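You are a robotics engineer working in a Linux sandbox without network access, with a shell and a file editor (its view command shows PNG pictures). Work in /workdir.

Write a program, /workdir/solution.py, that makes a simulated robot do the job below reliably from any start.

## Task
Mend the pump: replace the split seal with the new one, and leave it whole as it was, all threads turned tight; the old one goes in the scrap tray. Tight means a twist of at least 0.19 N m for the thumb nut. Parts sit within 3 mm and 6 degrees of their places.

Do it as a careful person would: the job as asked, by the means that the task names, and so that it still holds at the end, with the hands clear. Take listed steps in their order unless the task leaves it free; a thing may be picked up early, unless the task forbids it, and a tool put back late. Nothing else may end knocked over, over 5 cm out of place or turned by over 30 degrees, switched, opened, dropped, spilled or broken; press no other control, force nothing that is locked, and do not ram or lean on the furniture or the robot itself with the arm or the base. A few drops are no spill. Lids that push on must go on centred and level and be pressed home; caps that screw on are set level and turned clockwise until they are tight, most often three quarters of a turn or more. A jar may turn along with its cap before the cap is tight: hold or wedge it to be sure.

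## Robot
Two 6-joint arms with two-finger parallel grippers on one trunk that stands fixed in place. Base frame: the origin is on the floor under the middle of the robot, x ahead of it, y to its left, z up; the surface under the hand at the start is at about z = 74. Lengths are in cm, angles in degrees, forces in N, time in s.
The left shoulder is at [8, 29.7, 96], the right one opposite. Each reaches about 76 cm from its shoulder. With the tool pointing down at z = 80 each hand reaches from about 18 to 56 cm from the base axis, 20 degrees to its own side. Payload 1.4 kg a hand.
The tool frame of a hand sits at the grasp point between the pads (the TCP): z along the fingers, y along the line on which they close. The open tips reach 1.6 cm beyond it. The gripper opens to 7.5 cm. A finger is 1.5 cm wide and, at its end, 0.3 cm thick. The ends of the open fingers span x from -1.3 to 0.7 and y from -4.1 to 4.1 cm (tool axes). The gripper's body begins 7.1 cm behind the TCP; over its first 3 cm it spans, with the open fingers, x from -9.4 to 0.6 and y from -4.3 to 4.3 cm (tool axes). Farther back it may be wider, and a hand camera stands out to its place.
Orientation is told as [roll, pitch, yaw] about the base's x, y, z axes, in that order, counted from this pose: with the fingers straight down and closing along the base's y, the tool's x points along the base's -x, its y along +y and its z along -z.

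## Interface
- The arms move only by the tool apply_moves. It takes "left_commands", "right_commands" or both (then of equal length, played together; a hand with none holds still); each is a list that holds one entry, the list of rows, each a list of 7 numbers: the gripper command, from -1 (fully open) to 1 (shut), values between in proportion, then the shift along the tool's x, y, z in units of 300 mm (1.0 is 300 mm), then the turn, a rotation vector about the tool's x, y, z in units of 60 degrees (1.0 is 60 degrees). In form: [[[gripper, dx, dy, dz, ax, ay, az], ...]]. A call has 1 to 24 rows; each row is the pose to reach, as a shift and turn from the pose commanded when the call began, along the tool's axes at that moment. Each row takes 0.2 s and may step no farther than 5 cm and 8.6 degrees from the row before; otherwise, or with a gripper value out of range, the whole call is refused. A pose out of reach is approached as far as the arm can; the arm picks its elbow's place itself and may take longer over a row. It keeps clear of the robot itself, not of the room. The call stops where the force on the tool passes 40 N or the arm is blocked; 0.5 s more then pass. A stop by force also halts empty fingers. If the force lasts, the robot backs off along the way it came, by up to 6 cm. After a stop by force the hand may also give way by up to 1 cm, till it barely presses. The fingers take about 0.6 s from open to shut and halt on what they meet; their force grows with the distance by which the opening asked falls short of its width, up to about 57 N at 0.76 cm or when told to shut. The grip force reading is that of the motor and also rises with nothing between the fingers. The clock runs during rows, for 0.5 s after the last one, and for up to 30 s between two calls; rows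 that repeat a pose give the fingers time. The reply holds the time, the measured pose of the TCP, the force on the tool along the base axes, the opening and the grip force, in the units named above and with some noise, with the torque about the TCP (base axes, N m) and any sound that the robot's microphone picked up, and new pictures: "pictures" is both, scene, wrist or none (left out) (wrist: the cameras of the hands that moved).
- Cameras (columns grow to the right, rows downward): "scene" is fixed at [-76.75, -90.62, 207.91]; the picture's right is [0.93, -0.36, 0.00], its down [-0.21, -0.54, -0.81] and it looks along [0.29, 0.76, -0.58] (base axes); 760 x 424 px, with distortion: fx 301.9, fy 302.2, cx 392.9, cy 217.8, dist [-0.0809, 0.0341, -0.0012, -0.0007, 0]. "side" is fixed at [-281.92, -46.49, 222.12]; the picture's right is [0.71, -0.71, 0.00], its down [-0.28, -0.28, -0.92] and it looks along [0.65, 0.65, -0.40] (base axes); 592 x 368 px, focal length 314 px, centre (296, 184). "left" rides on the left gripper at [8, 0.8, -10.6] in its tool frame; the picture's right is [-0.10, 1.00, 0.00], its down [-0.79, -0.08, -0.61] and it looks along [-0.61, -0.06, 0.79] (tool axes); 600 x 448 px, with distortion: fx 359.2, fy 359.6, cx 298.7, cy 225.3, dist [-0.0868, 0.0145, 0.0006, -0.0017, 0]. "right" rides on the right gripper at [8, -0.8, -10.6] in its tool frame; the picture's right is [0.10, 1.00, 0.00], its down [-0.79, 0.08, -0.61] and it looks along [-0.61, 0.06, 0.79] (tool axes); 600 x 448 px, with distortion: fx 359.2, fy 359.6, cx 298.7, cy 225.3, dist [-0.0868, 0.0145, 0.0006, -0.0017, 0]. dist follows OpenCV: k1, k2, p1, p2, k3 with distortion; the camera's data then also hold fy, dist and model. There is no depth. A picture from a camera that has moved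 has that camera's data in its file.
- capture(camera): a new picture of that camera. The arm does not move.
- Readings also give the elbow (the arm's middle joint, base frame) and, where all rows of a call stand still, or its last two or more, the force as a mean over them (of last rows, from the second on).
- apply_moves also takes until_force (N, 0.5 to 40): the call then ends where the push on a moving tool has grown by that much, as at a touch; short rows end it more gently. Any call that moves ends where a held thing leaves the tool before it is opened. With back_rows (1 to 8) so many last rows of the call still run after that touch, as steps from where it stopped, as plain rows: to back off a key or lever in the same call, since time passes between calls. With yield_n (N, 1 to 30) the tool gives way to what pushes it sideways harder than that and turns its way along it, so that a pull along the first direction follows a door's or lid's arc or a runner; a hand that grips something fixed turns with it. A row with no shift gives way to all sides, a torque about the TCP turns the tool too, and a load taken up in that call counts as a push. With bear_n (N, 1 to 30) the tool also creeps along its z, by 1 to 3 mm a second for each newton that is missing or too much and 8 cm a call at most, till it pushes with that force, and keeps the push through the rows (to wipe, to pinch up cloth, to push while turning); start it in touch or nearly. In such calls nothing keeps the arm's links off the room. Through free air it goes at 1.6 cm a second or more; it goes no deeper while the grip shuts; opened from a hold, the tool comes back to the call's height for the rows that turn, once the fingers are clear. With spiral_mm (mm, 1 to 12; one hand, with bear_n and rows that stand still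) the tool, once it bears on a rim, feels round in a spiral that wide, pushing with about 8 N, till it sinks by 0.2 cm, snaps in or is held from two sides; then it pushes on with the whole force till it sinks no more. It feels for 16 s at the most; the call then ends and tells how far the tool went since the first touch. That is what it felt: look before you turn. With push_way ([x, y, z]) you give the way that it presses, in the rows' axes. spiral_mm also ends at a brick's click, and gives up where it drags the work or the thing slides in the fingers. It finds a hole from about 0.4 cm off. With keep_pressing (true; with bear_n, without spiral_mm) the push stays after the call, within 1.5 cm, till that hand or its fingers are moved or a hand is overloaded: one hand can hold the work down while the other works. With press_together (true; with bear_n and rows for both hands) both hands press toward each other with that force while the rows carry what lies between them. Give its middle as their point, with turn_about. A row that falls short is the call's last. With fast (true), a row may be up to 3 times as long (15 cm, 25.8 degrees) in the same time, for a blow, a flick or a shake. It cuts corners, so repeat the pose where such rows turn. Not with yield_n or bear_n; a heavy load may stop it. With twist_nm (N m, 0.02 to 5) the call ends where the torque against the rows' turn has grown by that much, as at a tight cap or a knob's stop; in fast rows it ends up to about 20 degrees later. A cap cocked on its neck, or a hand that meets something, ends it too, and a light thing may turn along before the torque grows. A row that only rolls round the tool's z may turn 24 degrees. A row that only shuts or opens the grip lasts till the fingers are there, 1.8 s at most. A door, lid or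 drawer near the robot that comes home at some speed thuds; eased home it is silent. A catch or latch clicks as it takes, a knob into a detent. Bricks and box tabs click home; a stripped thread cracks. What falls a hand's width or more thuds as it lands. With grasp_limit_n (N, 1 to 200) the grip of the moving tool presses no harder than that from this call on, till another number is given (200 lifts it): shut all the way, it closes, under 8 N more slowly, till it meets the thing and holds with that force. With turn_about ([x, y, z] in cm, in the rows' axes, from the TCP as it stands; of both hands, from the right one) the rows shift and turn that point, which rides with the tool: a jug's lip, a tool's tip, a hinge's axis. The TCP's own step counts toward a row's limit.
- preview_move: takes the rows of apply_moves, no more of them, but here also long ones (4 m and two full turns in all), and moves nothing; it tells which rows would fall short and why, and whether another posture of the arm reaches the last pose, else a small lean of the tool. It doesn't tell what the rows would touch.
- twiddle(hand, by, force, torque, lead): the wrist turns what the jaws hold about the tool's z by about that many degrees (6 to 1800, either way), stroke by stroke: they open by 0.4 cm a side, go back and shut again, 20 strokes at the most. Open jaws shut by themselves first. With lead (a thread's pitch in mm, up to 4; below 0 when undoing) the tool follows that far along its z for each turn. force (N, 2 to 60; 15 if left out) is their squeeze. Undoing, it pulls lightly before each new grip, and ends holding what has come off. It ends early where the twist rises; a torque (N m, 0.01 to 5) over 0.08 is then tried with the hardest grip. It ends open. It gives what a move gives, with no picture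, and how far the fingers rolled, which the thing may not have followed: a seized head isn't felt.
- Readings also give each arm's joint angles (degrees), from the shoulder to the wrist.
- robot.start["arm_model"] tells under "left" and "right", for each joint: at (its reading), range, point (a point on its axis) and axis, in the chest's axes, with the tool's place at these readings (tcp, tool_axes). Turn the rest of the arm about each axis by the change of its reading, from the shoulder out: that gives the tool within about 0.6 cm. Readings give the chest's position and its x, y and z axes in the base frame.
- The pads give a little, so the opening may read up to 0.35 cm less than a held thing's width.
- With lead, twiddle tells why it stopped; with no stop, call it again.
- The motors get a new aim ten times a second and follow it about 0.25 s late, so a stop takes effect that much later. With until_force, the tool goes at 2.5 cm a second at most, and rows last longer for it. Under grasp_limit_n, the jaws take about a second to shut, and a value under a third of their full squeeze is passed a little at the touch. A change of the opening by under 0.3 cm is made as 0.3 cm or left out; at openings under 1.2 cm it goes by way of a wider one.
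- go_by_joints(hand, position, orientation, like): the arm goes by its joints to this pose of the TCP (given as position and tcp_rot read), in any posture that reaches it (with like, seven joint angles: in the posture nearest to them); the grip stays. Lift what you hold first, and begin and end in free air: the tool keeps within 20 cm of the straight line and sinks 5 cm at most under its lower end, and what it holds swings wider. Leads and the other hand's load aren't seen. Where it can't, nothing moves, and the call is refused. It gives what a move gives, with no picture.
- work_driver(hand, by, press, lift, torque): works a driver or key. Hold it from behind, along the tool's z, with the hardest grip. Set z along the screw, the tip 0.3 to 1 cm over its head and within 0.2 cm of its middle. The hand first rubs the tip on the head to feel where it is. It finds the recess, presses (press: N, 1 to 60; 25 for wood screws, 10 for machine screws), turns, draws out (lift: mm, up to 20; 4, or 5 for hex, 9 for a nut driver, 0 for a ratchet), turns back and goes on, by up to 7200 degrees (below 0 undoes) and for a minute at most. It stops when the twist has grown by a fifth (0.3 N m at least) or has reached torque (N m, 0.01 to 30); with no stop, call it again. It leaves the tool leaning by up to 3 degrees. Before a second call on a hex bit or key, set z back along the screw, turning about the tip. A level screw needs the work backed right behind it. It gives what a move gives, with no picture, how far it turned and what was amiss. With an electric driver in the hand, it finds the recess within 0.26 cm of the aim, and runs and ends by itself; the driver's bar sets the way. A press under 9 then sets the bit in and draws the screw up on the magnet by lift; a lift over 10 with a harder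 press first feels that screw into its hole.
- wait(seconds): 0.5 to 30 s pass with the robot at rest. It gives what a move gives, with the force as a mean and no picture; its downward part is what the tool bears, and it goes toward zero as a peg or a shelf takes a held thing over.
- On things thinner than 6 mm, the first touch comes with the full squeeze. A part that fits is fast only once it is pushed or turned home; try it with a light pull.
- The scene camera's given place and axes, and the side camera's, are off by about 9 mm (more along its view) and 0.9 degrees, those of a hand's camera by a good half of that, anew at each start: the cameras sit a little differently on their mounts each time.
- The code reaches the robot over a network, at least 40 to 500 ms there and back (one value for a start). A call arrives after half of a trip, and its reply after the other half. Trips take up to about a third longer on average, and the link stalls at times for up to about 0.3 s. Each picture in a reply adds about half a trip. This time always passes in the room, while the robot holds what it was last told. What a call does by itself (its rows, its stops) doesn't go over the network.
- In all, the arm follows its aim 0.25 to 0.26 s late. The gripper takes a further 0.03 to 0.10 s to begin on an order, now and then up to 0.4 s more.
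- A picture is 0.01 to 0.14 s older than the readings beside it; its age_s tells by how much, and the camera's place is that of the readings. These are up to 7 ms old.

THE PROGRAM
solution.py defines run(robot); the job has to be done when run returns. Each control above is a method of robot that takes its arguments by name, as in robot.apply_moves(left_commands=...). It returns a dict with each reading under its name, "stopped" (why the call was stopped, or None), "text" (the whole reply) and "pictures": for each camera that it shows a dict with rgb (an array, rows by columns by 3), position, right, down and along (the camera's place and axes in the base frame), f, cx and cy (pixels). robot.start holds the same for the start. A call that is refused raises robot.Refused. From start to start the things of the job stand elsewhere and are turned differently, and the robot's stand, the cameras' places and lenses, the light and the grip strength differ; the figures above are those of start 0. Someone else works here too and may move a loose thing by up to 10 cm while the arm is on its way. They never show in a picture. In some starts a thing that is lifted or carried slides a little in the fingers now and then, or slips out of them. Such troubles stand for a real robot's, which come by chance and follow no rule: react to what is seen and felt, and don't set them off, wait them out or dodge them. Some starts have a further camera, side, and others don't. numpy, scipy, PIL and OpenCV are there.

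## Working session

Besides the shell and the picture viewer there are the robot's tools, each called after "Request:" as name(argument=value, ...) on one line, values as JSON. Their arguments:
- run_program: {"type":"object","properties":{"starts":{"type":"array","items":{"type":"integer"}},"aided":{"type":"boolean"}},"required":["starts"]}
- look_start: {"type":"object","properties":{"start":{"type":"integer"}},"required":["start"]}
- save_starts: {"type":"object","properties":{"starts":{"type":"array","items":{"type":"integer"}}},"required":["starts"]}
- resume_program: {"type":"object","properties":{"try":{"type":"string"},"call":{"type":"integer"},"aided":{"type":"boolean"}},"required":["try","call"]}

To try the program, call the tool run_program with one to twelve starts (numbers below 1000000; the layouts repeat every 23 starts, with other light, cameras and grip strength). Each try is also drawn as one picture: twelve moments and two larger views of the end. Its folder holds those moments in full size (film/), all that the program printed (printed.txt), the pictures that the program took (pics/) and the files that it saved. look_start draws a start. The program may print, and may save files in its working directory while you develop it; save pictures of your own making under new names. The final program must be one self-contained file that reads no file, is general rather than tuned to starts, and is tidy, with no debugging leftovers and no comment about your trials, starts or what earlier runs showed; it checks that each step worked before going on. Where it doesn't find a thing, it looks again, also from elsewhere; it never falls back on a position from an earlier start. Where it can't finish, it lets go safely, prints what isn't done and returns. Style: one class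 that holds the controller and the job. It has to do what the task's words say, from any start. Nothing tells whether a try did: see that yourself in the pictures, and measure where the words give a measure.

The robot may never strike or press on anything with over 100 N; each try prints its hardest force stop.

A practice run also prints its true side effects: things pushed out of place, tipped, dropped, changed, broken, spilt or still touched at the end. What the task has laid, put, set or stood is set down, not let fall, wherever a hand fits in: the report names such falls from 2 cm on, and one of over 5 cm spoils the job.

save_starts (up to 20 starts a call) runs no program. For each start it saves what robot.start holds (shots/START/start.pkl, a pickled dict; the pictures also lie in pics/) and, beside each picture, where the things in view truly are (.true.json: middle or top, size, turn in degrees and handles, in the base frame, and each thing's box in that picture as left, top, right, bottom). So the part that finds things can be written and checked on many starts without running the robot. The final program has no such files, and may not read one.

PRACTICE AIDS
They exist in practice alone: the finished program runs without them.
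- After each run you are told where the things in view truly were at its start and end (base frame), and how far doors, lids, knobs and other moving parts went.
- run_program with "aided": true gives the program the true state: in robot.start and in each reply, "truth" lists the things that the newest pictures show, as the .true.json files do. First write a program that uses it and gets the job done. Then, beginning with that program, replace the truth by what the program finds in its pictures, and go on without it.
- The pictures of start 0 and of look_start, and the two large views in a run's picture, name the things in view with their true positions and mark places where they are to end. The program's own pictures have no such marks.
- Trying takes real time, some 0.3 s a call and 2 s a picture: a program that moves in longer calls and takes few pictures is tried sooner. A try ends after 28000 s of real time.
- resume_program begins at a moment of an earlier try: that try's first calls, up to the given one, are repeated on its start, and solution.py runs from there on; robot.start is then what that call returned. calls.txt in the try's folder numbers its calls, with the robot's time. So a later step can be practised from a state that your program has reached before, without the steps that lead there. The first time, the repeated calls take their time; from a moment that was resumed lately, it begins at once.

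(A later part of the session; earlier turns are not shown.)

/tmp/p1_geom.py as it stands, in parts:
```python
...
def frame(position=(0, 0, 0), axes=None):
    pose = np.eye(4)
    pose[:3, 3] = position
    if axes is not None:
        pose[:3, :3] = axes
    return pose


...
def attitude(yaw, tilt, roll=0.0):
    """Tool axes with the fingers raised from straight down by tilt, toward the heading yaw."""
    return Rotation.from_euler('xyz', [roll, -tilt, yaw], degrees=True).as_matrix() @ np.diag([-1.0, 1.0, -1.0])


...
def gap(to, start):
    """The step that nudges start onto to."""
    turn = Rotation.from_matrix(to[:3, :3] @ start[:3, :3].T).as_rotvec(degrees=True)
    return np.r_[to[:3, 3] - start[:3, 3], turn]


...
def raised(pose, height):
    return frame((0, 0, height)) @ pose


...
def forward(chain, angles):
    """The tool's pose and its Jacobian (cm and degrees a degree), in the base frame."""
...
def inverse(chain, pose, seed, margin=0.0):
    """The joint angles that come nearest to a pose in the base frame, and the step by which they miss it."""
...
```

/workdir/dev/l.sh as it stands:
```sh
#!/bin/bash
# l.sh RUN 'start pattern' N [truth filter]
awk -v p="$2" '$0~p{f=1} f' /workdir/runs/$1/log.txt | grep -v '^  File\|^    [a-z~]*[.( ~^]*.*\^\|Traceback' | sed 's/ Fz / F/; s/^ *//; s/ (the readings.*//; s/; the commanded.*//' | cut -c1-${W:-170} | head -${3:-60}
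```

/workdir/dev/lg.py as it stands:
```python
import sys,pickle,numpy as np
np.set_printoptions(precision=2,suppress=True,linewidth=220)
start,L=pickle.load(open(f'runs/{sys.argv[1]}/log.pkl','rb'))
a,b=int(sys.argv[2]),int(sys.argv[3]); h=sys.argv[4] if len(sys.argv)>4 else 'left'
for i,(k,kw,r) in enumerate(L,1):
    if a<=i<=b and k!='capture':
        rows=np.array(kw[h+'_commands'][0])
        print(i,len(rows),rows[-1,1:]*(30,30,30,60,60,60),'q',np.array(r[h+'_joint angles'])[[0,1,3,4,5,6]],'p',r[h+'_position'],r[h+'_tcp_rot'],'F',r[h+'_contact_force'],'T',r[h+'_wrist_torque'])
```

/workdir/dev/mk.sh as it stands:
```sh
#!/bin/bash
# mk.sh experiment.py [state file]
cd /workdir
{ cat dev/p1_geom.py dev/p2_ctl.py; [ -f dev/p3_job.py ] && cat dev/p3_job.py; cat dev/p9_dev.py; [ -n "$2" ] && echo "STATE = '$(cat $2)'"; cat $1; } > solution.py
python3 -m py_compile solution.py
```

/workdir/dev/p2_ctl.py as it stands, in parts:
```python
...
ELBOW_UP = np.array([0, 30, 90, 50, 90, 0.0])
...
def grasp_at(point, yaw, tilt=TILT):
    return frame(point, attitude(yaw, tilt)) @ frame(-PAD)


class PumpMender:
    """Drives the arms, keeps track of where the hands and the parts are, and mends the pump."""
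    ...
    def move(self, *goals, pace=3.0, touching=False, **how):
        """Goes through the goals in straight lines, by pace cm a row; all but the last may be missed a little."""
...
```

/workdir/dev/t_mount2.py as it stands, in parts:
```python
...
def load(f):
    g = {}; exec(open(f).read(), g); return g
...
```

Request:
run_program(starts=[4,9,1,14,10,15], aided=true)

```text
start 4: the program ran to its end; ended at 909 s after 530 calls; force stops 0; side effects: none; picture: runs/036_start4/film.png
truly, at the start (base frame, cm): new seal middle [55.3, 11.9, 75.3], turned -96.0 degrees; pump cylinder middle [44.0, 16.0, 82.2], turned -90.0 degrees; pump piston middle [44.0, 16.0, 85.0], turned -90.0 degrees; stroke spacer middle [44.0, 16.0, 82.2], turned -90.0 degrees; guide bush middle [44.0, 16.0, 86.0], turned -90.0 degrees; pump yoke middle [44.0, 16.0, 86.9], turned -90.0 degrees; thumb nut middle [44.0, 20.5, 88.2], turned -90.0 degrees; thumb nut middle [44.0, 11.5, 88.2], turned -90.0 degrees; split seal middle [44.0, 16.0, 78.5], turned -90.0 degrees; scrap tray top [53.0, -10.5, 75.2], turned -90.0 degrees; orange cloth middle [39.4, -32.3, 76.5], its own corners [[48.0, -29.8, 74.5], [46.2, -36.8, 74.5], [42.8, -36.5, 75.0], [33.3, -24.0, 74.5]], 26% lying open; cloth tray middle [41.0, -32.5, 75.2], turned -90.0 degrees; scrap tray middle [53.0, -10.5, 76.2], turned -90.0 degrees; valve block middle [44.0, 16.0, 81.8], turned -90.0 degrees; service board middle [44.0, 16.0, 74.4], turned -90.0 degrees; mailer leaflet middle [55.8, -31.1, 53.3], turned 0.0 degrees
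truly, at the end (base frame, cm): new seal middle [43.8, 16.0, 78.5], turned 145.0 degrees; pump cylinder middle [43.8, 16.0, 82.2], turned -92.0 degrees; pump piston middle [43.8, 16.0, 85.0], turned -91.0 degrees; stroke spacer middle [43.8, 16.1, 82.2], turned -91.0 degrees; guide bush middle [43.8, 16.0, 86.0], turned -92.0 degrees; pump yoke middle [43.8, 16.0, 86.9], turned -90.0 degrees; thumb nut middle [43.9, 20.5, 88.2], turned 64.0 degrees; thumb nut middle [43.8, 11.5, 88.2], turned -38.0 degrees; split seal middle [53.9, -10.4, 75.7], turned -35.0 degrees; scrap tray top [53.4, -10.5, 75.2], turned -90.0 degrees; orange cloth middle [39.4, -32.3, 76.5], its own corners [[48.0, -29.8, 74.5], [46.2, -36.8, 74.5], [42.8, -36.5, 75.0], [33.3, -24.0, 74.5]], 26% lying open; cloth tray middle [41.0, -32.5, 75.2], turned -90.0 degrees; valve block middle [43.9, 16.0, 81.8], turned -90.0 degrees; service board middle [44.0, 16.0, 74.4], turned -90.0 degrees; scrap tray middle [53.4, -10.5, 76.2], turned -90.0 degrees
Setback: the cylinder slipped out of the fingers. | Setback: stopped in row 4 (left hand): the held thing left the tool; t | The pump is mended, and the old seal lies in the scrap tray.

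start 9: the program ran to its end; ended at 914 s after 541 calls; force stops 0; side effects: none; picture: runs/036_start9/film.png
truly, at the start (base frame, cm): new seal middle [49.7, -13.9, 75.3], turned 113.0 degrees; pump cylinder middle [44.0, 1.0, 82.2], turned -90.0 degrees; pump piston middle [44.0, 1.0, 85.0], turned -90.0 degrees; stroke spacer middle [44.0, 1.0, 82.2], turned -90.0 degrees; guide bush middle [44.0, 1.0, 86.0], turned -90.0 degrees; pump yoke middle [44.0, 1.0, 86.9], turned -90.0 degrees; thumb nut middle [44.0, 5.5, 88.2], turned -90.0 degrees; thumb nut middle [44.0, -3.5, 88.2], turned -90.0 degrees; split seal middle [44.0, 1.0, 78.5], turned -90.0 degrees; scrap tray top [53.0, -25.5, 75.2], turned -90.0 degrees; valve block middle [44.0, 1.0, 81.8], turned -90.0 degrees; service board middle [44.0, 1.0, 74.4], turned -90.0 degrees; scrap tray middle [53.0, -25.5, 76.2], turned -90.0 degrees; orange cloth middle [39.4, -47.4, 76.5], its own corners [[48.0, -44.8, 74.5], [46.2, -51.8, 74.5], [42.8, -51.5, 75.0], [33.3, -39.0, 74.5]], 26% lying open; cloth tray middle [41.0, -47.5, 75.2], turned -90.0 degrees
truly, at the end (base frame, cm): new seal middle [44.0, 1.1, 78.5], turned 103.0 degrees; pump cylinder middle [44.0, 1.0, 82.2], turned -91.0 degrees; pump piston middle [44.0, 1.0, 85.0], turned -91.0 degrees; stroke spacer middle [44.0, 1.0, 82.2], turned -91.0 degrees; guide bush middle [44.0, 1.0, 86.0], turned -93.0 degrees; pump yoke middle [44.0, 1.0, 86.9], turned -91.0 degrees; thumb nut middle [44.1, 5.5, 88.2], turned -109.0 degrees; thumb nut middle [44.0, -3.5, 88.2], turned -150.0 degrees; split seal middle [53.8, -25.6, 75.7], turned -83.0 degrees; scrap tray top [53.3, -25.6, 75.2], turned -90.0 degrees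; orange cloth middle [39.4, -47.4, 76.5], its own corners [[48.0, -44.8, 74.5], [46.2, -51.8, 74.5], [42.8, -51.5, 75.0], [33.3, -39.0, 74.5]], 26% lying open; cloth tray middle [41.0, -47.5, 75.2], turned -90.0 degrees; scrap tray middle [53.3, -25.6, 76.2], turned -90.0 degrees
Setback: the yoke is not where it was. | The pump is mended, and the old seal lies in the scrap tray.

start 1: the program ran to its end; ended at 128 s after 61 calls; force stops 0; side effects: pmp nut0 is still touched; picture: runs/036_start1/film.png
truly, at the start (base frame, cm): new seal middle [44.6, -1.6, 75.3], turned 174.0 degrees; pump cylinder middle [39.0, 11.0, 82.2], turned -90.0 degrees; pump piston middle [39.0, 11.0, 85.0], turned -90.0 degrees; stroke spacer middle [39.0, 11.0, 82.2], turned -90.0 degrees; guide bush middle [39.0, 11.0, 86.0], turned -90.0 degrees; pump yoke middle [39.0, 11.0, 86.9], turned -90.0 degrees; thumb nut middle [39.0, 15.5, 88.2], turned -90.0 degrees; thumb nut middle [39.0, 6.5, 88.2], turned -90.0 degrees; split seal middle [39.0, 11.0, 78.5], turned -90.0 degrees; scrap tray top [48.0, -15.5, 75.2], turned -90.0 degrees; orange cloth middle [34.4, -37.3, 76.5], its own corners [[43.0, -34.8, 74.5], [41.2, -41.8, 74.5], [37.8, -41.5, 75.0], [28.3, -29.0, 74.5]], 26% lying open; cloth tray middle [36.0, -37.5, 75.2], turned -90.0 degrees; scrap tray middle [48.0, -15.5, 76.2], turned -90.0 degrees; valve block middle [39.0, 11.0, 81.8], turned -90.0 degrees; service board middle [39.0, 11.0, 74.4], turned -90.0 degrees; mailer leaflet middle [50.8, -36.1, 53.3], turned 0.0 degrees
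truly, at the end (base frame, cm): new seal middle [44.6, -1.6, 75.3], turned 174.0 degrees; pump cylinder middle [39.0, 11.0, 82.2], turned -90.0 degrees; pump piston middle [39.0, 11.0, 85.0], turned -90.0 degrees; guide bush middle [39.0, 11.0, 86.0], turned -90.0 degrees; pump yoke middle [39.0, 11.0, 86.9], turned -90.0 degrees; thumb nut middle [30.0, 37.8, 77.2], turned -140.0 degrees; thumb nut middle [39.0, 6.5, 88.2], turned -90.0 degrees; split seal middle [39.0, 11.0, 78.5], turned -90.0 degrees; scrap tray top [48.0, -15.5, 75.2], turned -90.0 degrees; orange cloth middle [34.4, -37.3, 76.5], its own corners [[43.0, -34.8, 74.5], [41.2, -41.8, 74.5], [37.8, -41.5, 75.0], [28.3, -29.0, 74.5]], 26% lying open; cloth tray middle [36.0, -37.5, 75.2], turned -90.0 degrees; valve block middle [39.0, 11.0, 81.8], turned -90.0 degrees; service board middle [39.0, 11.0, 74.4], turned -90.0 degrees; scrap tray middle [48.0, -15.5, 76.2], turned -90.0 degrees; sample board middle [51.5, 54.7, 50.4], turned -90.0 degrees; pink mailer left lid wing middle [60.5, 29.0, 50.1], turned to 0.0 degrees (shut 90.0, open 0.0)
truly, parts that move: pink mailer lid turns from 90 (shut) to 0 (open) degrees: -0 at the start, -0 to -0 on the way, -0 at the end; pink mailer left lid wing turns from 90 (shut) to 0 (open) degrees: 0 at the start, 0 to 0 on the way, 0 at the end
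Traceback (most recent call last):
  File "solution.py", line 1703, in run
    d.mend()
    ~~~~~~^^
  File "solution.py", line 1590, in mend
    self.attempt(*steps[0][1:])
    ~~~~~~~~~~~~^^^^^^^^^^^^^^^
  File "solution.py", line 1652, in attempt
    r = super().attempt(*a); self.done += 1
  File "solution.py", line 1568, in attempt
    self.back_off()
    ~~~~~~~~~~~~~^^
  File "solution.py", line 1660, in back_off
    if self.fails > 2 or self.total > 7: raise RuntimeError('dev limit')
                                         ^^^^^^^^^^^^^^^^^^^^^^^^^^^^^^^
RuntimeError: dev limit

Setback: a pose was out of reach. | Setback: a pose was out of reach. | Setback: a pose was out of reach.

start 14: the program ran to its end; ended at 792 s after 462 calls; force stops 0; side effects: none; picture: runs/036_start14/film.png
truly, at the start (base frame, cm): pump cylinder middle [44.0, 21.0, 82.2], turned -90.0 degrees; pump piston middle [44.0, 21.0, 85.0], turned -90.0 degrees; stroke spacer middle [44.0, 21.0, 82.2], turned -90.0 degrees; guide bush middle [44.0, 21.0, 86.0], turned -90.0 degrees; pump yoke middle [44.0, 21.0, 86.9], turned -90.0 degrees; thumb nut middle [44.0, 25.5, 88.2], turned -90.0 degrees; thumb nut middle [44.0, 16.5, 88.2], turned -90.0 degrees; split seal middle [44.0, 21.0, 78.5], turned -90.0 degrees; scrap tray top [53.0, -5.5, 75.2], turned -90.0 degrees; orange cloth middle [39.4, -27.3, 76.5], its own corners [[48.0, -24.8, 74.5], [46.2, -31.8, 74.5], [42.8, -31.5, 75.0], [33.3, -19.0, 74.5]], 26% lying open; cloth tray middle [41.0, -27.5, 75.2], turned -90.0 degrees; valve block middle [44.0, 21.0, 81.8], turned -90.0 degrees; scrap tray middle [53.0, -5.5, 76.2], turned -90.0 degrees; service board middle [44.0, 21.0, 74.4],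 turned -90.0 degrees; mailer leaflet middle [55.8, -26.1, 53.3], turned 0.0 degrees
truly, at the end (base frame, cm): new seal middle [43.8, 21.1, 78.5], turned -164.0 degrees; pump cylinder middle [43.9, 21.1, 82.2], turned -92.0 degrees; pump piston middle [43.8, 21.1, 85.0], turned -92.0 degrees; stroke spacer middle [43.8, 21.1, 82.2], turned -92.0 degrees; guide bush middle [43.9, 21.0, 86.0], turned -92.0 degrees; pump yoke middle [43.9, 21.0, 86.9], turned -92.0 degrees; thumb nut middle [44.0, 25.5, 88.2], turned -79.0 degrees; thumb nut middle [43.8, 16.5, 88.2], turned 80.0 degrees; split seal middle [52.0, -5.3, 75.7], turned -60.0 degrees; scrap tray top [53.1, -5.5, 75.2], turned -90.0 degrees; orange cloth middle [39.4, -27.3, 76.5], its own corners [[48.0, -24.8, 74.5], [46.2, -31.8, 74.5], [42.8, -31.5, 75.0], [33.3, -19.0, 74.5]], 26% lying open; cloth tray middle [41.0, -27.5, 75.2], turned -90.0 degrees; valve block middle [43.9, 21.0, 81.8], turned -91.0 degrees; service board middle [44.0, 21.0, 74.4], turned -90.0 degrees
truly, parts that move: pink mailer front wall turns from 90 (shut) to 0 (open) degrees: 0 at the start, 0 to 0 on the way, 0 at the end; pink mailer right outer wall turns from 90 (shut) to 0 (open) degrees: -0 at the start, -0 to -0 on the way, -0 at the end; pink mailer back wall turns from 90 (shut) to 0 (open) degrees: -0 at the start, -0 to -0 on the way, -0 at the end; pink mailer left outer wall turns from 90 (shut) to 0 (open) degrees: -0 at the start, -0 to -0 on the way, -0 at the end; pink mailer left inner wall turns from 90 (shut) to 0 (open) degrees: 0 at the start, 0 to 0 on the way, 0 at the end; pink mailer lid turns from 90 (shut) to 0 (open) degrees: -0 at the start, -0 to -0 on the way, -0 at the end
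The pump is mended, and the old seal lies in the scrap tray.

start 10: the program ran to its end; ended at 464 s after 236 calls; force stops 0; side effects: none; picture: runs/036_start10/film.png
truly, at the start (base frame, cm): new seal middle [58.9, 8.7, 75.3], turned 143.0 degrees; pump cylinder middle [49.0, 21.0, 82.2], turned -90.0 degrees; pump piston middle [49.0, 21.0, 85.0], turned -90.0 degrees; stroke spacer middle [49.0, 21.0, 82.2], turned -90.0 degrees; guide bush middle [49.0, 21.0, 86.0], turned -90.0 degrees; pump yoke middle [49.0, 21.0, 86.9], turned -90.0 degrees; thumb nut middle [49.0, 25.5, 88.2], turned -90.0 degrees; thumb nut middle [49.0, 16.5, 88.2], turned -90.0 degrees; split seal middle [49.0, 21.0, 78.5], turned -90.0 degrees; scrap tray top [58.0, -5.5, 75.2], turned -90.0 degrees; orange cloth middle [44.4, -27.3, 76.5], its own corners [[53.0, -24.8, 74.5], [51.2, -31.8, 74.5], [47.8, -31.5, 75.0], [38.3, -19.0, 74.5]], 26% lying open; cloth tray middle [46.0, -27.5, 75.2], turned -90.0 degrees; valve block middle [49.0, 21.0, 81.8], turned -90.0 degrees; scrap tray middle [58.0, -5.5, 76.2], turned -90.0 degrees; service board middle [49.0, 21.0, 74.4], turned -90.0 degrees
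truly, at the end (base frame, cm): new seal middle [58.9, 8.7, 75.3], turned 143.0 degrees; pump cylinder middle [40.4, 34.1, 78.0], turned -90.0 degrees; pump piston middle [40.4, 34.1, 80.8], turned -90.0 degrees; stroke spacer middle [40.5, 34.1, 78.0], turned -90.0 degrees; guide bush middle [40.5, 34.1, 81.8], turned -90.0 degrees; pump yoke middle [49.9, 38.1, 75.3], turned -90.0 degrees; thumb nut middle [40.2, 47.9, 75.6], turned -158.0 degrees; thumb nut middle [40.0, 41.9, 75.6], turned -37.0 degrees; split seal middle [50.2, 21.2, 79.7], turned -99.0 degrees; scrap tray top [58.0, -5.5, 75.2], turned -90.0 degrees; orange cloth middle [44.4, -27.3, 76.5], its own corners [[53.0, -24.8, 74.5], [51.2, -31.8, 74.5], [47.8, -31.5, 75.0], [38.3, -19.0, 74.5]], 26% lying open; cloth tray middle [46.0, -27.5, 75.2], turned -90.0 degrees; valve block middle [49.0, 21.0, 81.8], turned -90.0 degrees; service board middle [49.0, 21.0, 74.4], turned -90.0 degrees
truly, parts that move: pink mailer back wall turns from 90 (shut) to 0 (open) degrees: -0 at the start, -0 to -0 on the way, -0 at the end; pink mailer right outer wall turns from 90 (shut) to 0 (open) degrees: -0 at the start, -0 to -0 on the way, -0 at the end
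Traceback (most recent call last):
  File "solution.py", line 1703, in run
    d.mend()
    ~~~~~~^^
  File "solution.py", line 1590, in mend
    self.attempt(*steps[0][1:])
    ~~~~~~~~~~~~^^^^^^^^^^^^^^^
  File "solution.py", line 1652, in attempt
    r = super().attempt(*a); self.done += 1
  File "solution.py", line 1568, in attempt
    self.back_off()
    ~~~~~~~~~~~~~^^
  File "solution.py", line 1660, in back_off
    if self.fails > 2 or self.total > 7: raise RuntimeError('dev limit')
                                         ^^^^^^^^^^^^^^^^^^^^^^^^^^^^^^^
RuntimeError: dev limit

Setback: the old seal slipped out of the fingers. | Setback: the old seal was not found. | Setback: the old seal was not found.

start 15: the program ran to its end; ended at 132 s after 63 calls; force stops 0; side effects: pmp nut0 is still touched; picture: runs/036_start15/film.png
truly, at the start (base frame, cm): new seal middle [39.0, -10.1, 75.3], turned -165.0 degrees; pump cylinder middle [39.0, 6.0, 82.2], turned -90.0 degrees; pump piston middle [39.0, 6.0, 85.0], turned -90.0 degrees; stroke spacer middle [39.0, 6.0, 82.2], turned -90.0 degrees; guide bush middle [39.0, 6.0, 86.0], turned -90.0 degrees; pump yoke middle [39.0, 6.0, 86.9], turned -90.0 degrees; thumb nut middle [39.0, 10.5, 88.2], turned -90.0 degrees; thumb nut middle [39.0, 1.5, 88.2], turned -90.0 degrees; split seal middle [39.0, 6.0, 78.5], turned -90.0 degrees; scrap tray top [48.0, -20.5, 75.2], turned -90.0 degrees; valve block middle [39.0, 6.0, 81.8], turned -90.0 degrees; service board middle [39.0, 6.0, 74.4], turned -90.0 degrees; scrap tray middle [48.0, -20.5, 76.2], turned -90.0 degrees; orange cloth middle [34.4, -42.3, 76.5], its own corners [[43.0, -39.8, 74.5], [41.2, -46.8, 74.5], [37.8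, -46.5, 75.0], [28.3, -34.0, 74.5]], 26% lying open; pump leaflet middle [65.7, 4.1, 87.3], turned -90.0 degrees
truly, at the end (base frame, cm): new seal middle [39.0, -10.1, 75.3], turned -165.0 degrees; pump cylinder middle [39.0, 6.0, 82.2], turned -90.0 degrees; pump piston middle [39.0, 6.0, 85.0], turned -90.0 degrees; guide bush middle [39.0, 6.0, 86.0], turned -90.0 degrees; pump yoke middle [39.0, 6.0, 86.9], turned -90.0 degrees; thumb nut middle [30.1, 32.8, 77.7], turned -157.0 degrees; thumb nut middle [39.0, 1.5, 88.2], turned -90.0 degrees; split seal middle [39.0, 6.0, 78.5], turned -90.0 degrees; scrap tray top [48.0, -20.5, 75.2], turned -90.0 degrees; orange cloth middle [34.4, -42.3, 76.5], its own corners [[43.0, -39.8, 74.5], [41.2, -46.8, 74.5], [37.8, -46.5, 75.0], [28.3, -34.0, 74.5]], 26% lying open; cloth tray middle [36.0, -42.5, 75.2], turned -90.0 degrees; valve block middle [39.0, 6.0, 81.8], turned -90.0 degrees; service board middle [39.0, 6.0, 74.4], turned -90.0 degrees; scrap tray middle [48.0, -20.5, 76.2], turned -90.0 degrees; sample board middle [51.5, 49.7, 50.4], turned -90.0 degrees; pink mailer left lid wing middle [60.5, 24.0, 50.1], turned to 0.0 degrees (shut 90.0, open 0.0)
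truly, parts that move: pink mailer left lid wing turns from 90 (shut) to 0 (open) degrees: 0 at the start, 0 to 0 on the way, 0 at the end
Traceback (most recent call last):
  File "solution.py", line 1703, in run
    d.mend()
    ~~~~~~^^
  File "solution.py", line 1590, in mend
    self.attempt(*steps[0][1:])
    ~~~~~~~~~~~~^^^^^^^^^^^^^^^
  File "solution.py", line 1652, in attempt
    r = super().attempt(*a); self.done += 1
  File "solution.py", line 1568, in attempt
    self.back_off()
    ~~~~~~~~~~~~~^^
  File "solution.py", line 1660, in back_off
    if self.fails > 2 or self.total > 7: raise RuntimeError('dev limit')
                                         ^^^^^^^^^^^^^^^^^^^^^^^^^^^^^^^
RuntimeError: dev limit

Setback: a pose was out of reach. | Setback: a pose was out of reach. | Setback: a pose was out of reach.
```

```bash
cd /workdir; W=330 dev/l.sh 036_start1 'left nut: hand' 14; python3 dev/lg.py 036_start1 48 54 | cut -c1-200; python3 -c "
import pickle
s=pickle.load(open('shots/1/start.pkl','rb')); print(s['arm_model']['left']['range'])"; echo; dev/l.sh 036_start10 'old seal: pump' 60 | sed 's/truth.*split/split/'
```

```text
>> left nut: hand -> board call 42 t 105.7 left
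held -9.24 26.83 2.33 -0.49 0.5 0.03 0.67 F1.9 w 2.61 v21 X0.51/119
[call 45] left hand out of reach, approached as far as the arm can: row 2 (row 2: the arm would meet the robot's body; short by 0.7 cm and 0.0 degrees)
Setback: a pose was out of reach.
truth new 5.6,-12.6,0.5; cylin 0,0,7.4; pisto 0,0,10.2; yoke 0,0,12.1 y-90; nut -9.3,26.8,2.4 t1; nut 0,-4.5,13.4; split 0,0,3.7; block 0,0,7 y-90
held -10.16 5.65 20.42 0.76 1.13 -29.57 0.58 F-2.1 w 2.61 v24 r0.61/790
truth new 5.6,-12.6,0.5; cylin 0,0,7.4; pisto 0,0,10.2; yoke 0,0,12.1 y-90; nut -10.1,5.6,21.3 t1; nut 0,-4.5,13.4; split 0,0,3.7; block 0,0,7 y-90
>> left nut: hand -> board call 50 t 115.6 left
held -8.81 26.74 2.64 -0.39 0.28 0.54 0.71 F1.7 w 2.61 v25 X0.52/115
[call 53] left hand out of reach, approached as far as the arm can: row 2 (row 2: the arm would meet the robot's body; short by 0.7 cm and 0.0 degrees)
Setback: a pose was out of reach.
truth new 5.6,-12.6,0.5; cylin 0,0,7.4; pisto 0,0,10.2; yoke 0,0,12.1 y-90; nut -8.8,26.7,2.5 t1; nut 0,-4.5,13.4; split 0,0,3.7; block 0,0,7 y-90
held -10.15 5.85 20.69 0.16 0.99 -30.32 0.64 F-1.5 w 2.61 v28 r0.61/797
truth new 5.6,-12.6,0.5; cylin 0,0,7.4; pisto 0,0,10.2; yoke 0,0,12.1 y-90; nut -10,5.8,21.5 t1; nut 0,-4.5,13.4; split 0,0,3.7; block 0,0,7 y-90
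48 8 [ -4.13 -20.85 -15.04   6.66   1.65  29.22] q [ 29.5  -8.  113.8  57.1  90.5   0.4] p [29.0, 17.15, 96.95] [0.4, -17.1, -29.1] F [-2.5, 1.8, -2.1] T [-0.06, -0.02, -0.07]
51 8 [ 14.33  17.87  15.11  -6.6   -1.87 -28.31] q [-18.9   6.8 145.3  10.5  83.3 -16.8] p [29.95, 37.5, 79.17] [-1.2, -18.6, 1.3] F [-0.3, -1.2, 1.7] T [0.02, 0.07, 0.11]
53 3 [ 0.69  0.15  1.66 -0.07 -0.32  0.21] q [-19.1   9.2 146.4   6.7  83.1 -17. ] p [29.94, 37.53, 78.02] [-1.2, -18.9, 1.2] F [0.2, 1.0, 0.9] T [0.01, 0.05, 0.03]
54 3 [-1.46 -0.22 -3.    0.7  -0.57 -0.5 ] q [-19.2   3.9 143.7  15.5  82.3 -17. ] p [29.85, 37.28, 80.61] [-2.4, -18.3, 1.5] F [-0.3, -0.3, -2.1] T [0.02, -0.07, 0.02]
[[-148.0, 173.0], [-88.0, 118.0], [0.0, 0.0], [2.0, 175.0], [-88.0, 88.0], [2.0, 178.0], [-118.0, 118.0]]

>> old seal: pump -> board call 129 t 300.1 left
old seal -0.02 -0.03 3.16 -0.29 -0.34 0 0.64 F0.8 w 6.95 v58 r0.46/471
rock 0.15 -0.67 5.04 F-5.3 w 5.06 v59 r0.44/442
rock -0.08 -0.85 5.15 F-6.1 w 5.06 v59 r0.44/442
rock 0.07 -0.56 5.26 F-4.5 w 5.06 v59 r0.44/442
rock -0.02 -0.85 5.41 F-8.1 w 5.06 v59 r0.44/442
rock 0.06 -0.57 5.6 F-3.2 w 5.06 v59 r0.44/442
rock -0.01 -0.83 5.76 F-7.3 w 5.06 v59 r0.44/442
rock 0.04 -0.54 5.99 F-6.0 w 5.06 v59 r0.44/442
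old seal -0.03 0.01 4.43 1.13 -0.19 0.02 0.73 F-0.7 w 6.95 v60 r0.49/324
rock -0.1 -0.41 4.85 F-3.0 w 5.1 v61 r0.40/316
rock 0.06 -0.64 4.94 F-2.4 w 5.1 v61 r0.40/316
[call 155 stopped: stopped in row 4 (left hand): the held thing left the tool
rock 0.2 -0.99 5.96 F1.6 w 4.91 v61 r0.40/316
[call 156 stopped: stopped in row 5 (left hand): the held thing left the tool
rock 1.16 -0.85 7.56 F0.0 w 4.4 v61 r0.40/316
held 0.1 -0.23 16.23 -0.03 -0.01 -90.56 0.29 F-1.6 w 4.4 v62 r0.58/310
split 1.2,0.2,4.9 t29; block 0,0,7 y-90
>> old seal: hand -> board call 158 t 345.5 left
Setback: the old seal slipped out of the fingers.
split 1.2,0.2,4.9 t29; block 0,0,7 y-90
split 1.2,0.2,4.9 t29; block 0,0,7 y-90
>> old seal: None -> board call 163 t 355.0 left
spot old seal 5.86 -0.58 -0.44 0.11 0.09 0.01 0.38 70 F-1.7 w 7.5 v65 r0.51/607
spot old seal  F-1.9 w 7.5 v66 r0.64/546
spot old seal 6.35 2.01 -0.54 -0.12 0.09 0 0.37 72 F-2.1 w 7.5 v67 r0.46/592
spot old seal 5.38 -0.41 -0.37 -0.03 0.1 -0.01 0.43 65 F-0.5 w 7.5 v68 r0.53/655
spot old seal 5.9 -0.82 -0.45 0.03 0.12 0 0.45 69 F0.7 w 7.5 v69 r0.52/616
spot old seal  F-1.0 w 7.5 v70 r0.47/250
spot old seal  F-1.7 w 7.5 v71 r0.56/357
spot old seal  F0.7 w 7.5 v72 r0.55/545
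spot old seal  F1.1 w 7.5 v73 X0.00/0
spot old seal 5.76 -1.87 -0.45 -0.08 0.17 0 0.39 65 F0.8 w 7.5 v74 r0.54/461
spot old seal  F-2.7 w 7.5 v75 X0.60/129
spot old seal  F0.6 w 7.5 v76 r0.65/506
spot old seal  F0.1 w 7.5 v77 r0.60/663
spot old seal  F-2.3 w 7.5 v78 X0.00/0
spot old seal -8.15 8.5 -0.09 0 -0.01 0 0 64 F-0.5 w 7.5 v79 r0.54/661
spot old seal -8.08 8.49 -0.12 -0.03 -0.01 0 0 67 F-2.3 w 7.5 v80 r0.53/615
spot old seal  F1.3 w 7.5 v81 r0.66/309
spot old seal  F-1.6 w 7.5 v82 r0.53/619
Setback: the old seal was not found.
split 1.2,0.2,4.9 t29; block 0,0,7 y-90
split 1.2,0.2,4.9 t29; block 0,0,7 y-90
>> old seal: None -> board call 202 t 411.9 left
spot old seal 5.84 -0.71 -0.45 0.15 0.09 0.01 0.41 71 F1.3 w 7.5 v84 r0.51/636
spot old seal  F-0.2 w 7.5 v85 r0.65/551
spot old seal 6.33 2.06 -0.47 -0.03 0.16 0 0.35 72 F-1.6 w 7.5 v86 r0.49/577
spot old seal 5.52 -0.52 -0.41 0 0.08 0 0.4 65 F0.8 w 7.5 v87 r0.53/650
spot old seal 5.84 -0.92 -0.49 0.01 0.1 0 0.45 73 F-1.0 w 7.5 v88 r0.53/607
spot old seal  F-1.9 w 7.5 v89 r0.50/244
spot old seal  F-2.2 w 7.5 v90 r0.56/346
spot old seal  F1.1 w 7.5 v91 r0.56/549
spot old seal  F-2.3 w 7.5 v92 X0.00/0
spot old seal 5.76 -1.9 -0.48 -0.06 0.13 0 0.34 68 F1.0 w 7.5 v93 r0.54/458
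spot old seal  F-2.0 w 7.5 v94 X0.53/130
spot old seal  F1.1 w 7.5 v95 r0.65/498
spot old seal  F1.7 w 7.5 v96 r0.61/663
spot old seal  F-1.9 w 7.5 v97 X0.00/0
spot old seal -8.03 8.86 -0.17 -0.01 -0.04 0.01 0 66 F-2.8 w 7.5 v98 r0.51/621
```

```bash
cd /workdir; for s in 4 9 14; do echo == $s; grep -n -B7 -A9 'Setback' runs/036_start$s/log.txt | sed 's/ Fz / F/; s/^[0-9]*[-:] *//; s/; the commanded.*//' | cut -c1-150; grep -A3 -B3 'stopped' runs/036_start$s/log.txt | grep 'rock\|stopped' | cut -c1-100; done
```

```text
== 4
>> yoke: hand -> board call 107 t 256.1 left
held 1.21 17.01 2.46 0.28 -0.12 -0.24 0.77 F0.6 w 3.39 v48 r0.56/276
locate yoke 1.08 17.08 -0.1 -0.33 -0.07 -0.25 0.83 168 F-1.9 w 4.87 v49 r0.56/374
truth new 11.3,-4.1,0.5; cylin 0,0,7.4; pisto 0,0,10.2; yoke 1.2,17.1,0.5 y-91; nut -9.1,26.9,0.8; nut -9,21.1,0.8; split 0,0,3.7; block 0,0,7 y-90
>> cylinder: pump -> board call 114 t 266.1 left
held -0.08 0.18 7.94 -0.03 -1.4 0.07 0.58 F-5.3 w 1.12 v53 r0.56/372
[call 124 stopped: stopped in row 5 (left hand): the held thing left the tool
Setback: the cylinder slipped out of the fingers.
truth new 11.3,-4.1,0.5; cylin -6.8,0.9,3.2; pisto -6.9,0.9,5.6; yoke 1.2,17.1,0.5 y-91; nut -9.1,26.9,0.8; nut -9,21.1,0.8; split 0,0,3.7; block 0,0,
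truth new 11.3,-4.1,0.5; cylin -6.8,0.9,3.2; pisto -6.9,0.9,5.6; yoke 1.2,17.1,0.5 y-91; nut -9.1,26.9,0.8; nut -9,21.1,0.8; split 0,0,3.7; block 0,0,
>> cylinder: None -> board call 127 t 284.6 left
spot cylinder -6.8 0.92 -0.06 0.21 0.42 0.13 0.58 274 F1.1 w 7.46 v55 r0.48/815
locate cylinder -6.77 0.77 -0.18 0.46 0.34 0.07 0.56 276 F-0.9 w 7.46 v57 r0.58/688
truth new 11.3,-4.1,0.5; cylin -6.8,0.9,3.2; pisto -6.9,0.9,5.6; yoke 1.2,17.1,0.5 y-91; nut -9.1,26.9,0.8; nut -9,21.1,0.8; split 0,0,3.7; block 0,0,
>> old seal: pump -> board call 133 t 292.7 left
old seal 0 -0.03 3.14 -0.25 0.03 0 0.6 F1.6 w 6.96 v61 r0.50/394
rock 0.28 -0.58 5.05 F-2.7 w 5.04 v62 r0.44/388
-
new seal 0.02 0.04 4.75 -0.86 -0.29 0.02 0.77 F-1.2 w 4.09 v84 r0.48/284
tips 0.1 -0.07 5.9 F2.3 w 4.09 v84 r0.48/284
tips -0.07 0.1 5.57 F9.4 w 4.09 v84 r0.48/284
new seal -0.02 -0.08 4.45 -6.36 0.09 0 0.72 F-1.7 w 4.09 v85 r0.49/278
tips 0.49 -0.49 5.71 F3.6 w 4.09 v85 r0.49/278
tips 0.25 -0.31 4.92 F15.3 w 4.13 v85 r0.49/278
[call 219 stopped: stopped in row 4 (left hand): the held thing left the tool
Setback: stopped in row 4 (left hand): the held thing left the tool
truth new -0.1,0,4.8 t12; cylin -6.7,0.9,3.2; pisto -6.8,0.9,5.6; yoke 1.3,17.1,0.5 y-91; nut -9,26.9,0.8; nut -8.9,21.1,0.8; split -10.1,-7.7,0.5; bl
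truth new -0.1,0,4.8 t12; cylin -6.7,0.9,3.2; pisto -6.8,0.9,5.6; yoke 1.3,17.1,0.5 y-91; nut -9,26.9,0.8; nut -8.9,21.1,0.8; split -10.1,-7.7,0.5; bl
>> new seal: loose -> pump call 222 t 404.4 left
tips 0.1 -0.36 5.81 F3.4 w 4.09 v89 r0.46/281
tips 0.14 -0.37 5.53 F5.5 w 4.09 v89 r0.46/281
new seal 0.02 -0.02 4.19 -6.62 -6.09 -0.49 0.7 F-1.6 w 4.09 v90 r0.52/250
tips 0.11 -0.48 5.59 F2.8 w 4.09 v90 r0.52/250
tips 0.04 -0.44 5.17 F11.0 w 4.09 v90 r0.52/250
new seal -0.02 0 4.09 -6.7 -1.02 0 0.72 F-2.2 w 4.09 v91 r0.49/258
   [call 124 stopped: stopped in row 5 (left hand): the held thing left the tool; the commanded pose
    rock 0.07 -0.73 4.86 Fz -3.6 w 5.11 v64 r0.45/265
    rock 0.27 -0.65 5.29 Fz -3.6 w 4.9 v64 r0.45/265
    rock -0.41 -0.77 5.54 Fz -5.1 w 4.93 v64 r0.45/265
   [call 161 stopped: stopped in row 1 (left hand): the held thing left the tool; the commanded pose
    rock 0.36 -0.84 6.03 Fz -0.4 w 4.34 v64 r0.45/265
    rock 1.08 -1.05 7.31 Fz -0.7 w 4.34 v64 r0.45/265
   [call 219 stopped: stopped in row 4 (left hand): the held thing left the tool; the commanded pose
Setback: stopped in row 4 (left hand): the held thing left the tool; the commanded pose is now the m
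== 9
piston -0.19 0.04 3.78 F6.4 w 1.12 v107 r0.52/431
piston -0.3 0.05 3.65 F13.4 w 1.12 v107 r0.52/431
cylinder -0.04 0 4.17 0.1 0.05 0 0.61 F-1.2 w 3.02 v108 r0.53/472
cylinder 0.02 0 4.12 0.28 -0.77 0 0.62 F-1.9 w 3.02 v109 r0.48/334
truth new 0,0.1,3.7; cylin 0,0,7.4; pisto 0,0,10.2 t1; yoke 1.1,17,0.5 y-90; nut -9.1,27,0.8; nut -9.3,21,0.8; split -9.7,-7.8,0.5; block 0,0,7 y-90
>> yoke: board -> pump call 284 t 466.4 left
locate yoke 2.36 15.66 0.65 -0.18 0.02 -1.46 0.16 180 F1.6 w 5.51 v110 r0.52/382
Setback: the yoke is not where it was.
truth new 0,0.1,3.7; cylin 0,0,7.4; pisto 0,0,10.2 t1; yoke 6.2,12.1,0.5 y-91; nut -9.1,27,0.8; nut -9.3,21,0.8; split -9.7,-7.8,0.5; block 0,0,7 y-90
truth new 0,0.1,3.7; cylin 0,0,7.4; pisto 0,0,10.2 t1; yoke 6.2,12.1,0.5 y-91; nut -9.1,27,0.8; nut -9.3,21,0.8; split -9.7,-7.8,0.5; block 0,0,7 y-90
>> yoke: None -> pump call 289 t 474.4 left
spot yoke 6.44 11.98 -0.25 0.2 0.24 -0.97 0.83 186 F-1.9 w 7.49 v112 r0.61/877
locate yoke 6.39 11.99 -0.29 -0.09 0.03 -1.2 0.8 186 F-1.7 w 7.49 v113 r0.62/891
truth new 0,0.1,3.7; cylin 0,0,7.4; pisto 0,0,10.2 t1; yoke 6.2,12.1,0.5 y-91; nut -9.1,27,0.8; nut -9.3,21,0.8; split -9.7,-7.8,0.5; block 0,0,7 y-90
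>> yoke: board -> pump call 293 t 497.3 left
locate yoke 6.19 12.11 -0.02 -0.07 0 -1.47 0.85 186 F0.6 w 5.44 v114 r0.42/229
locate yoke 6.23 12.13 0.02 0.08 0.06 -1.54 0.85 186 F0.9 w 5.44 v115 r0.43/185
    rock 0.07 -1.02 5.27 Fz -4.8 w 5.11 v64 r0.44/327
    rock 0.31 -0.88 5.54 Fz -5.6 w 4.9 v64 r0.44/327
    rock -0.33 -1.04 5.88 Fz -5.8 w 4.93 v64 r0.44/327
   [call 166 stopped: stopped in row 1 (left hand): the held thing left the tool; the commanded pose
    rock 0.98 -1.68 7.37 Fz -1.3 w 4.36 v64 r0.44/327
== 14
    rock 0.1 -0.64 4.85 Fz -3.5 w 5.1 v60 r0.55/307
    rock 0.3 -0.41 5.25 Fz -3.7 w 4.9 v60 r0.55/307
    rock -0.22 -0.65 5.46 Fz -6.3 w 4.9 v60 r0.55/307
   [call 156 stopped: stopped in row 1 (left hand): the held thing left the tool; the commanded pose
    rock -0.38 -0.57 5.46 Fz 0.1 w 4.39 v60 r0.55/307
    rock 0.46 -0.93 6.11 Fz -2.7 w 4.39 v60 r0.55/307
    rock 0.69 -0.99 7.52 Fz -1.0 w 4.39 v60 r0.55/307
```

```bash
cd /workdir; cat > dev/x_prev.py <<'EOF'
def run(robot):
    d = PumpMender(robot); arm = d.arms['left']; d.arm = arm
    d.move(inv(d.bench) @ frame((36, 25, 92), attitude(0, 20)))
    start = forward(arm.chain, arm.command)[0]; out = []; rng = np.random.default_rng(1)
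    while len(out) < 420:
        p = np.array([rng.uniform(14, 38), rng.uniform(-8, 58), rng.choice([75.8, 75.8, 79, 86, 97])]); yaw = rng.uniform(-110, 100); tilt = rng.choice([20, 20, 30, 38])
        goal = grasp_at(p, yaw, tilt); q, miss = inverse(arm.chain, goal, ELBOW_UP, 5)
        if norm(miss) > 0.1 or (q[2] < 118 and norm(p[:2]) > 30): continue
        rows = [[-1, *(gap(inv(start) @ g, np.eye(4)) / (30, 30, 30, 60, 60, 60)).round(5).tolist()] for g in (raised(goal, 4), goal)]
        t = robot.preview_move(left_commands=[rows])['text']
        out.append((p, yaw, tilt, q, t))
    pickle.dump(out, open('prev.pkl', 'wb')); print(out[0][-1][:300])
EOF
dev/mk.sh dev/x_prev.py
```

```text
(no output)
```

Request:
run_program(starts=[1], aided=true)

```text
start 1: the program ran to its end; ended at 37 s after 421 calls; force stops 0; side effects: none; picture: runs/037_start1/film.png
truly, at the start (base frame, cm): new seal middle [44.6, -1.6, 75.3], turned 174.0 degrees; pump cylinder middle [39.0, 11.0, 82.2], turned -90.0 degrees; pump piston middle [39.0, 11.0, 85.0], turned -90.0 degrees; stroke spacer middle [39.0, 11.0, 82.2], turned -90.0 degrees; guide bush middle [39.0, 11.0, 86.0], turned -90.0 degrees; pump yoke middle [39.0, 11.0, 86.9], turned -90.0 degrees; thumb nut middle [39.0, 15.5, 88.2], turned -90.0 degrees; thumb nut middle [39.0, 6.5, 88.2], turned -90.0 degrees; split seal middle [39.0, 11.0, 78.5], turned -90.0 degrees; scrap tray top [48.0, -15.5, 75.2], turned -90.0 degrees; orange cloth middle [34.4, -37.3, 76.5], its own corners [[43.0, -34.8, 74.5], [41.2, -41.8, 74.5], [37.8, -41.5, 75.0], [28.3, -29.0, 74.5]], 26% lying open; cloth tray middle [36.0, -37.5, 75.2], turned -90.0 degrees; scrap tray middle [48.0, -15.5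, 76.2], turned -90.0 degrees; valve block middle [39.0, 11.0, 81.8], turned -90.0 degrees; service board middle [39.0, 11.0, 74.4], turned -90.0 degrees; mailer leaflet middle [50.8, -36.1, 53.3], turned 0.0 degrees
truly, at the end (base frame, cm): new seal middle [44.6, -1.6, 75.3], turned 174.0 degrees; pump cylinder middle [39.0, 11.0, 82.2], turned -90.0 degrees; pump piston middle [39.0, 11.0, 85.0], turned -90.0 degrees; stroke spacer middle [39.0, 11.0, 82.2], turned -90.0 degrees; guide bush middle [39.0, 11.0, 86.0], turned -90.0 degrees; pump yoke middle [39.0, 11.0, 86.9], turned -90.0 degrees; thumb nut middle [39.0, 15.5, 88.2], turned -90.0 degrees; thumb nut middle [39.0, 6.5, 88.2], turned -90.0 degrees; split seal middle [39.0, 11.0, 78.5], turned -90.0 degrees; scrap tray top [48.0, -15.5, 75.2], turned -90.0 degrees; orange cloth middle [34.4, -37.3, 76.5], its own corners [[43.0, -34.8, 74.5], [41.2, -41.8, 74.5], [37.8, -41.5, 75.0], [28.3, -29.0, 74.5]], 26% lying open; cloth tray middle [36.0, -37.5, 75.2], turned -90.0 degrees; valve block middle [39.0, 11.0, 81.8], turned -90.0 degrees; scrap tray middle [48.0, -15.5, 76.2], turned -90.0 degrees; service board middle [39.0, 11.0, 74.4], turned -90.0 degrees; pump leaflet middle [65.0, 10.0, 87.3], turned -90.0 degrees
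every row is in reach
```

```bash
cd /workdir; cat > /tmp/a.py <<'EOF'
import pickle, numpy as np, re, collections
np.set_printoptions(precision=0, suppress=True, linewidth=200)
out = pickle.load(open('runs/037_start1/prev.pkl', 'rb'))
kinds = collections.Counter(re.sub(r'[-\d.]+', '#', o[-1])[:110] for o in out)
for k, n in kinds.most_common(6): print(n, k)
bad = np.array(['every row' not in o[-1] for o in out]); Q = np.array([o[3] for o in out]); P = np.array([o[0] for o in out])
for lo in range(80, 175, 5):
    m = (Q[:, 2] >= lo) & (Q[:, 2] < lo + 5)
    if m.any(): print('elbow', lo, m.sum(), bad[m].sum())
for o, b in zip(out, bad):
    if b and o[3][2] < 140: print(o[0], round(o[1]), o[2], o[3], o[-1][:0], 'body' in o[-1], re.findall(r'short by [\d.]+', o[-1])[-1:])
EOF
python3 /tmp/a.py | head -90
```

```text
273 every row is in reach
85 left hand would fall short: row #, # (row #: the arm would meet the robot's body; short by # cm and # degrees;
59 left hand would fall short: row # (row #: the arm would meet the robot's body; short by # cm and # degrees; no
3 left hand would fall short: row # (row #: joint # at its end (# is at the shoulder); short by # cm and # degre
elbow 80 4 0
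elbow 85 5 2
elbow 90 3 0
elbow 95 1 0
elbow 100 11 4
elbow 105 9 4
elbow 110 9 4
elbow 115 22 3
elbow 120 45 10
elbow 125 51 8
elbow 130 45 8
elbow 135 34 6
elbow 140 35 7
elbow 145 31 8
elbow 150 33 15
elbow 155 38 28
elbow 160 26 23
elbow 165 17 17
[15.  4. 76.] 10 30 [ 82.  21. 135.  25. 120.  92.]  True ['short by 7.2']
[15.  4. 86.] 3 20 [ 75.   5. 125.  46. 110.  77.]  True ['short by 0.9']
[20.  9. 86.] -89 20 [ 53.  -7. 137.  34.  78. -35.]  True ['short by 0.7']
[14. -3. 76.] -23 20 [ 78.  27. 124.  17. 106.  54.]  True ['short by 8.9']
[19.  1. 86.] -109 38 [ 55.   1. 135.  21.  60. -48.]  True ['short by 0.7']
[23. -4. 76.] -100 30 [ 59.  29. 124.   3.  71. -37.]  True ['short by 1.6']
[16. -3. 79.] 11 20 [ 77.  27. 114.  38. 110.  88.]  True ['short by 4.9']
[20. -1. 76.] 24 20 [ 69.  32. 114.  35. 110.  94.]  True ['short by 2.1']
[27.  2. 76.] -22 20 [ 55.  27. 125.  11. 101.  31.]  True ['short by 2.5']
[23. -2. 76.] -41 20 [ 64.  29. 121.  11.  98.  21.]  True ['short by 3.7']
[23.  6. 76.] -95 20 [ 53.  19. 138.   8.  77. -41.]  True ['short by 3.1']
[26.  0. 79.] 4 30 [ 63.  24. 120.  23. 117.  64.]  True ['short by 1.6']
[19.  3. 76.] -93 20 [ 62.  20. 136.   7.  80. -29.]  True ['short by 5.0']
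[26. -6. 76.] 0 20 [ 63.  39. 102.  29. 108.  62.]  True ['short by 2.5']
[24.  6. 76.] 41 20 [ 58.  26. 126.  32. 110.  99.]  True ['short by 2.5']
[16. 11. 86.] 28 38 [ 80.   2. 132.  60. 126. 113.]  True ['short by 1.0']
[30.  2. 76.] 12 38 [ 61.  31. 121.  14. 126.  68.]  True ['short by 4.0']
[29. -7. 76.] 25 38 [ 68.  49.  88.  45. 128.  93.]  True ['short by 5.5']
[24.  4. 76.] 51 20 [ 58.  31. 117.  39. 109. 111.]  True ['short by 2.4']
[25. -2. 79.] -44 30 [ 61.  21. 128.   2.  98.  15.]  True ['short by 1.5']
[15.  1. 79.] -39 20 [ 76.  14. 134.  16. 102.  35.]  True ['short by 7.4']
[18. -1. 76.] -35 20 [ 71.  25. 128.  11. 102.  34.]  True ['short by 5.6']
[22. -8. 79.] -49 20 [ 68.  32. 106.  23.  96.  18.]  True ['short by 2.8']
[22. -0. 76.] -98 20 [ 60.  27. 125.  12.  78. -36.]  True ['short by 3.8']
[19. 32. 97.] 63 30 [ 16. -39. 131.  82. 119.  77.]  False ['short by 0.4']
[22. -2. 76.] 11 20 [ 67.  32. 114.  29. 110.  78.]  True ['short by 2.5']
[24.  7. 76.] 16 20 [ 55.  21. 133.  19. 109.  70.]  True ['short by 2.5']
[17. -6. 76.] -101 30 [ 69.  28. 126.  -1.  75. -28.]  True ['short by 9.9']
[18. -5. 76.] -65 20 [ 72.  29. 121.  10.  92.   7.]  True ['short by 8.0']
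[18. -6. 79.] -17 20 [ 73.  29. 111.  29. 107.  55.]  True ['short by 1.9']
[18. 21. 97.] 23 38 [ 66. -33. 131.  82. 128.  89.]  False ['short by 0.3']
[30.  2. 76.] -5 20 [ 52.  31. 117.  18. 105.  46.]  True ['short by 1.7']
[27.  2. 76.] -10 20 [ 55.  28. 122.  16. 104.  43.]  True ['short by 2.5']
[19. -1. 86.] 30 20 [ 71.  20. 106.  58. 110. 102.]  True ['short by 0.9']
[18. -5. 79.] -45 30 [ 74.  20. 128.   5. 104.  26.]  True ['short by 4.4']
[19.  1. 79.] -71 20 [ 66.  16. 132.  12.  88.  -5.]  True ['short by 4.1']
[21. -7. 79.] -82 20 [ 68.  30. 109.  21.  85. -14.]  True ['short by 1.5']
[26. -6. 76.] -3 20 [ 63.  39. 103.  28. 107.  58.]  True ['short by 2.5']
[18. 31. 97.] 67 20 [  4. -37. 129.  82. 109.  71.]  False ['short by 0.8']
[23.  4. 76.] -85 20 [ 56.  21. 135.   7.  80. -28.]  True ['short by 0.5']
[17.  2. 79.] -9 20 [ 72.  17. 129.  24. 108.  61.]  True ['short by 2.2']
[15. 21. 97.] -42 30 [ 49. -54. 136.  68.  93.   6.]  True ['short by 0.6']
[20. -2. 86.] -107 30 [ 61.   8. 123.  26.  69. -42.]  True ['short by 0.7']
[15.  3. 76.] -24 20 [ 75.  19. 137.  11. 105.  49.]  True ['short by 7.6']
[27. -2. 76.] 33 20 [ 60.  39. 102.  40. 110.  93.]  True ['short by 2.2']
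[24. -7. 76.] -3 30 [ 71.  38. 105.  24. 118.  65.]  True ['short by 1.9']
[29. -7. 76.] 31 20 [ 60.  48.  86.  47. 110.  92.]  True ['short by 1.1']
[19. -6. 76.] -33 20 [ 72.  32. 115.  17. 102.  37.]  True ['short by 5.1']
[17. -7. 76.] 14 20 [ 77.  39. 102.  39. 110.  91.]  True ['short by 6.4']
```

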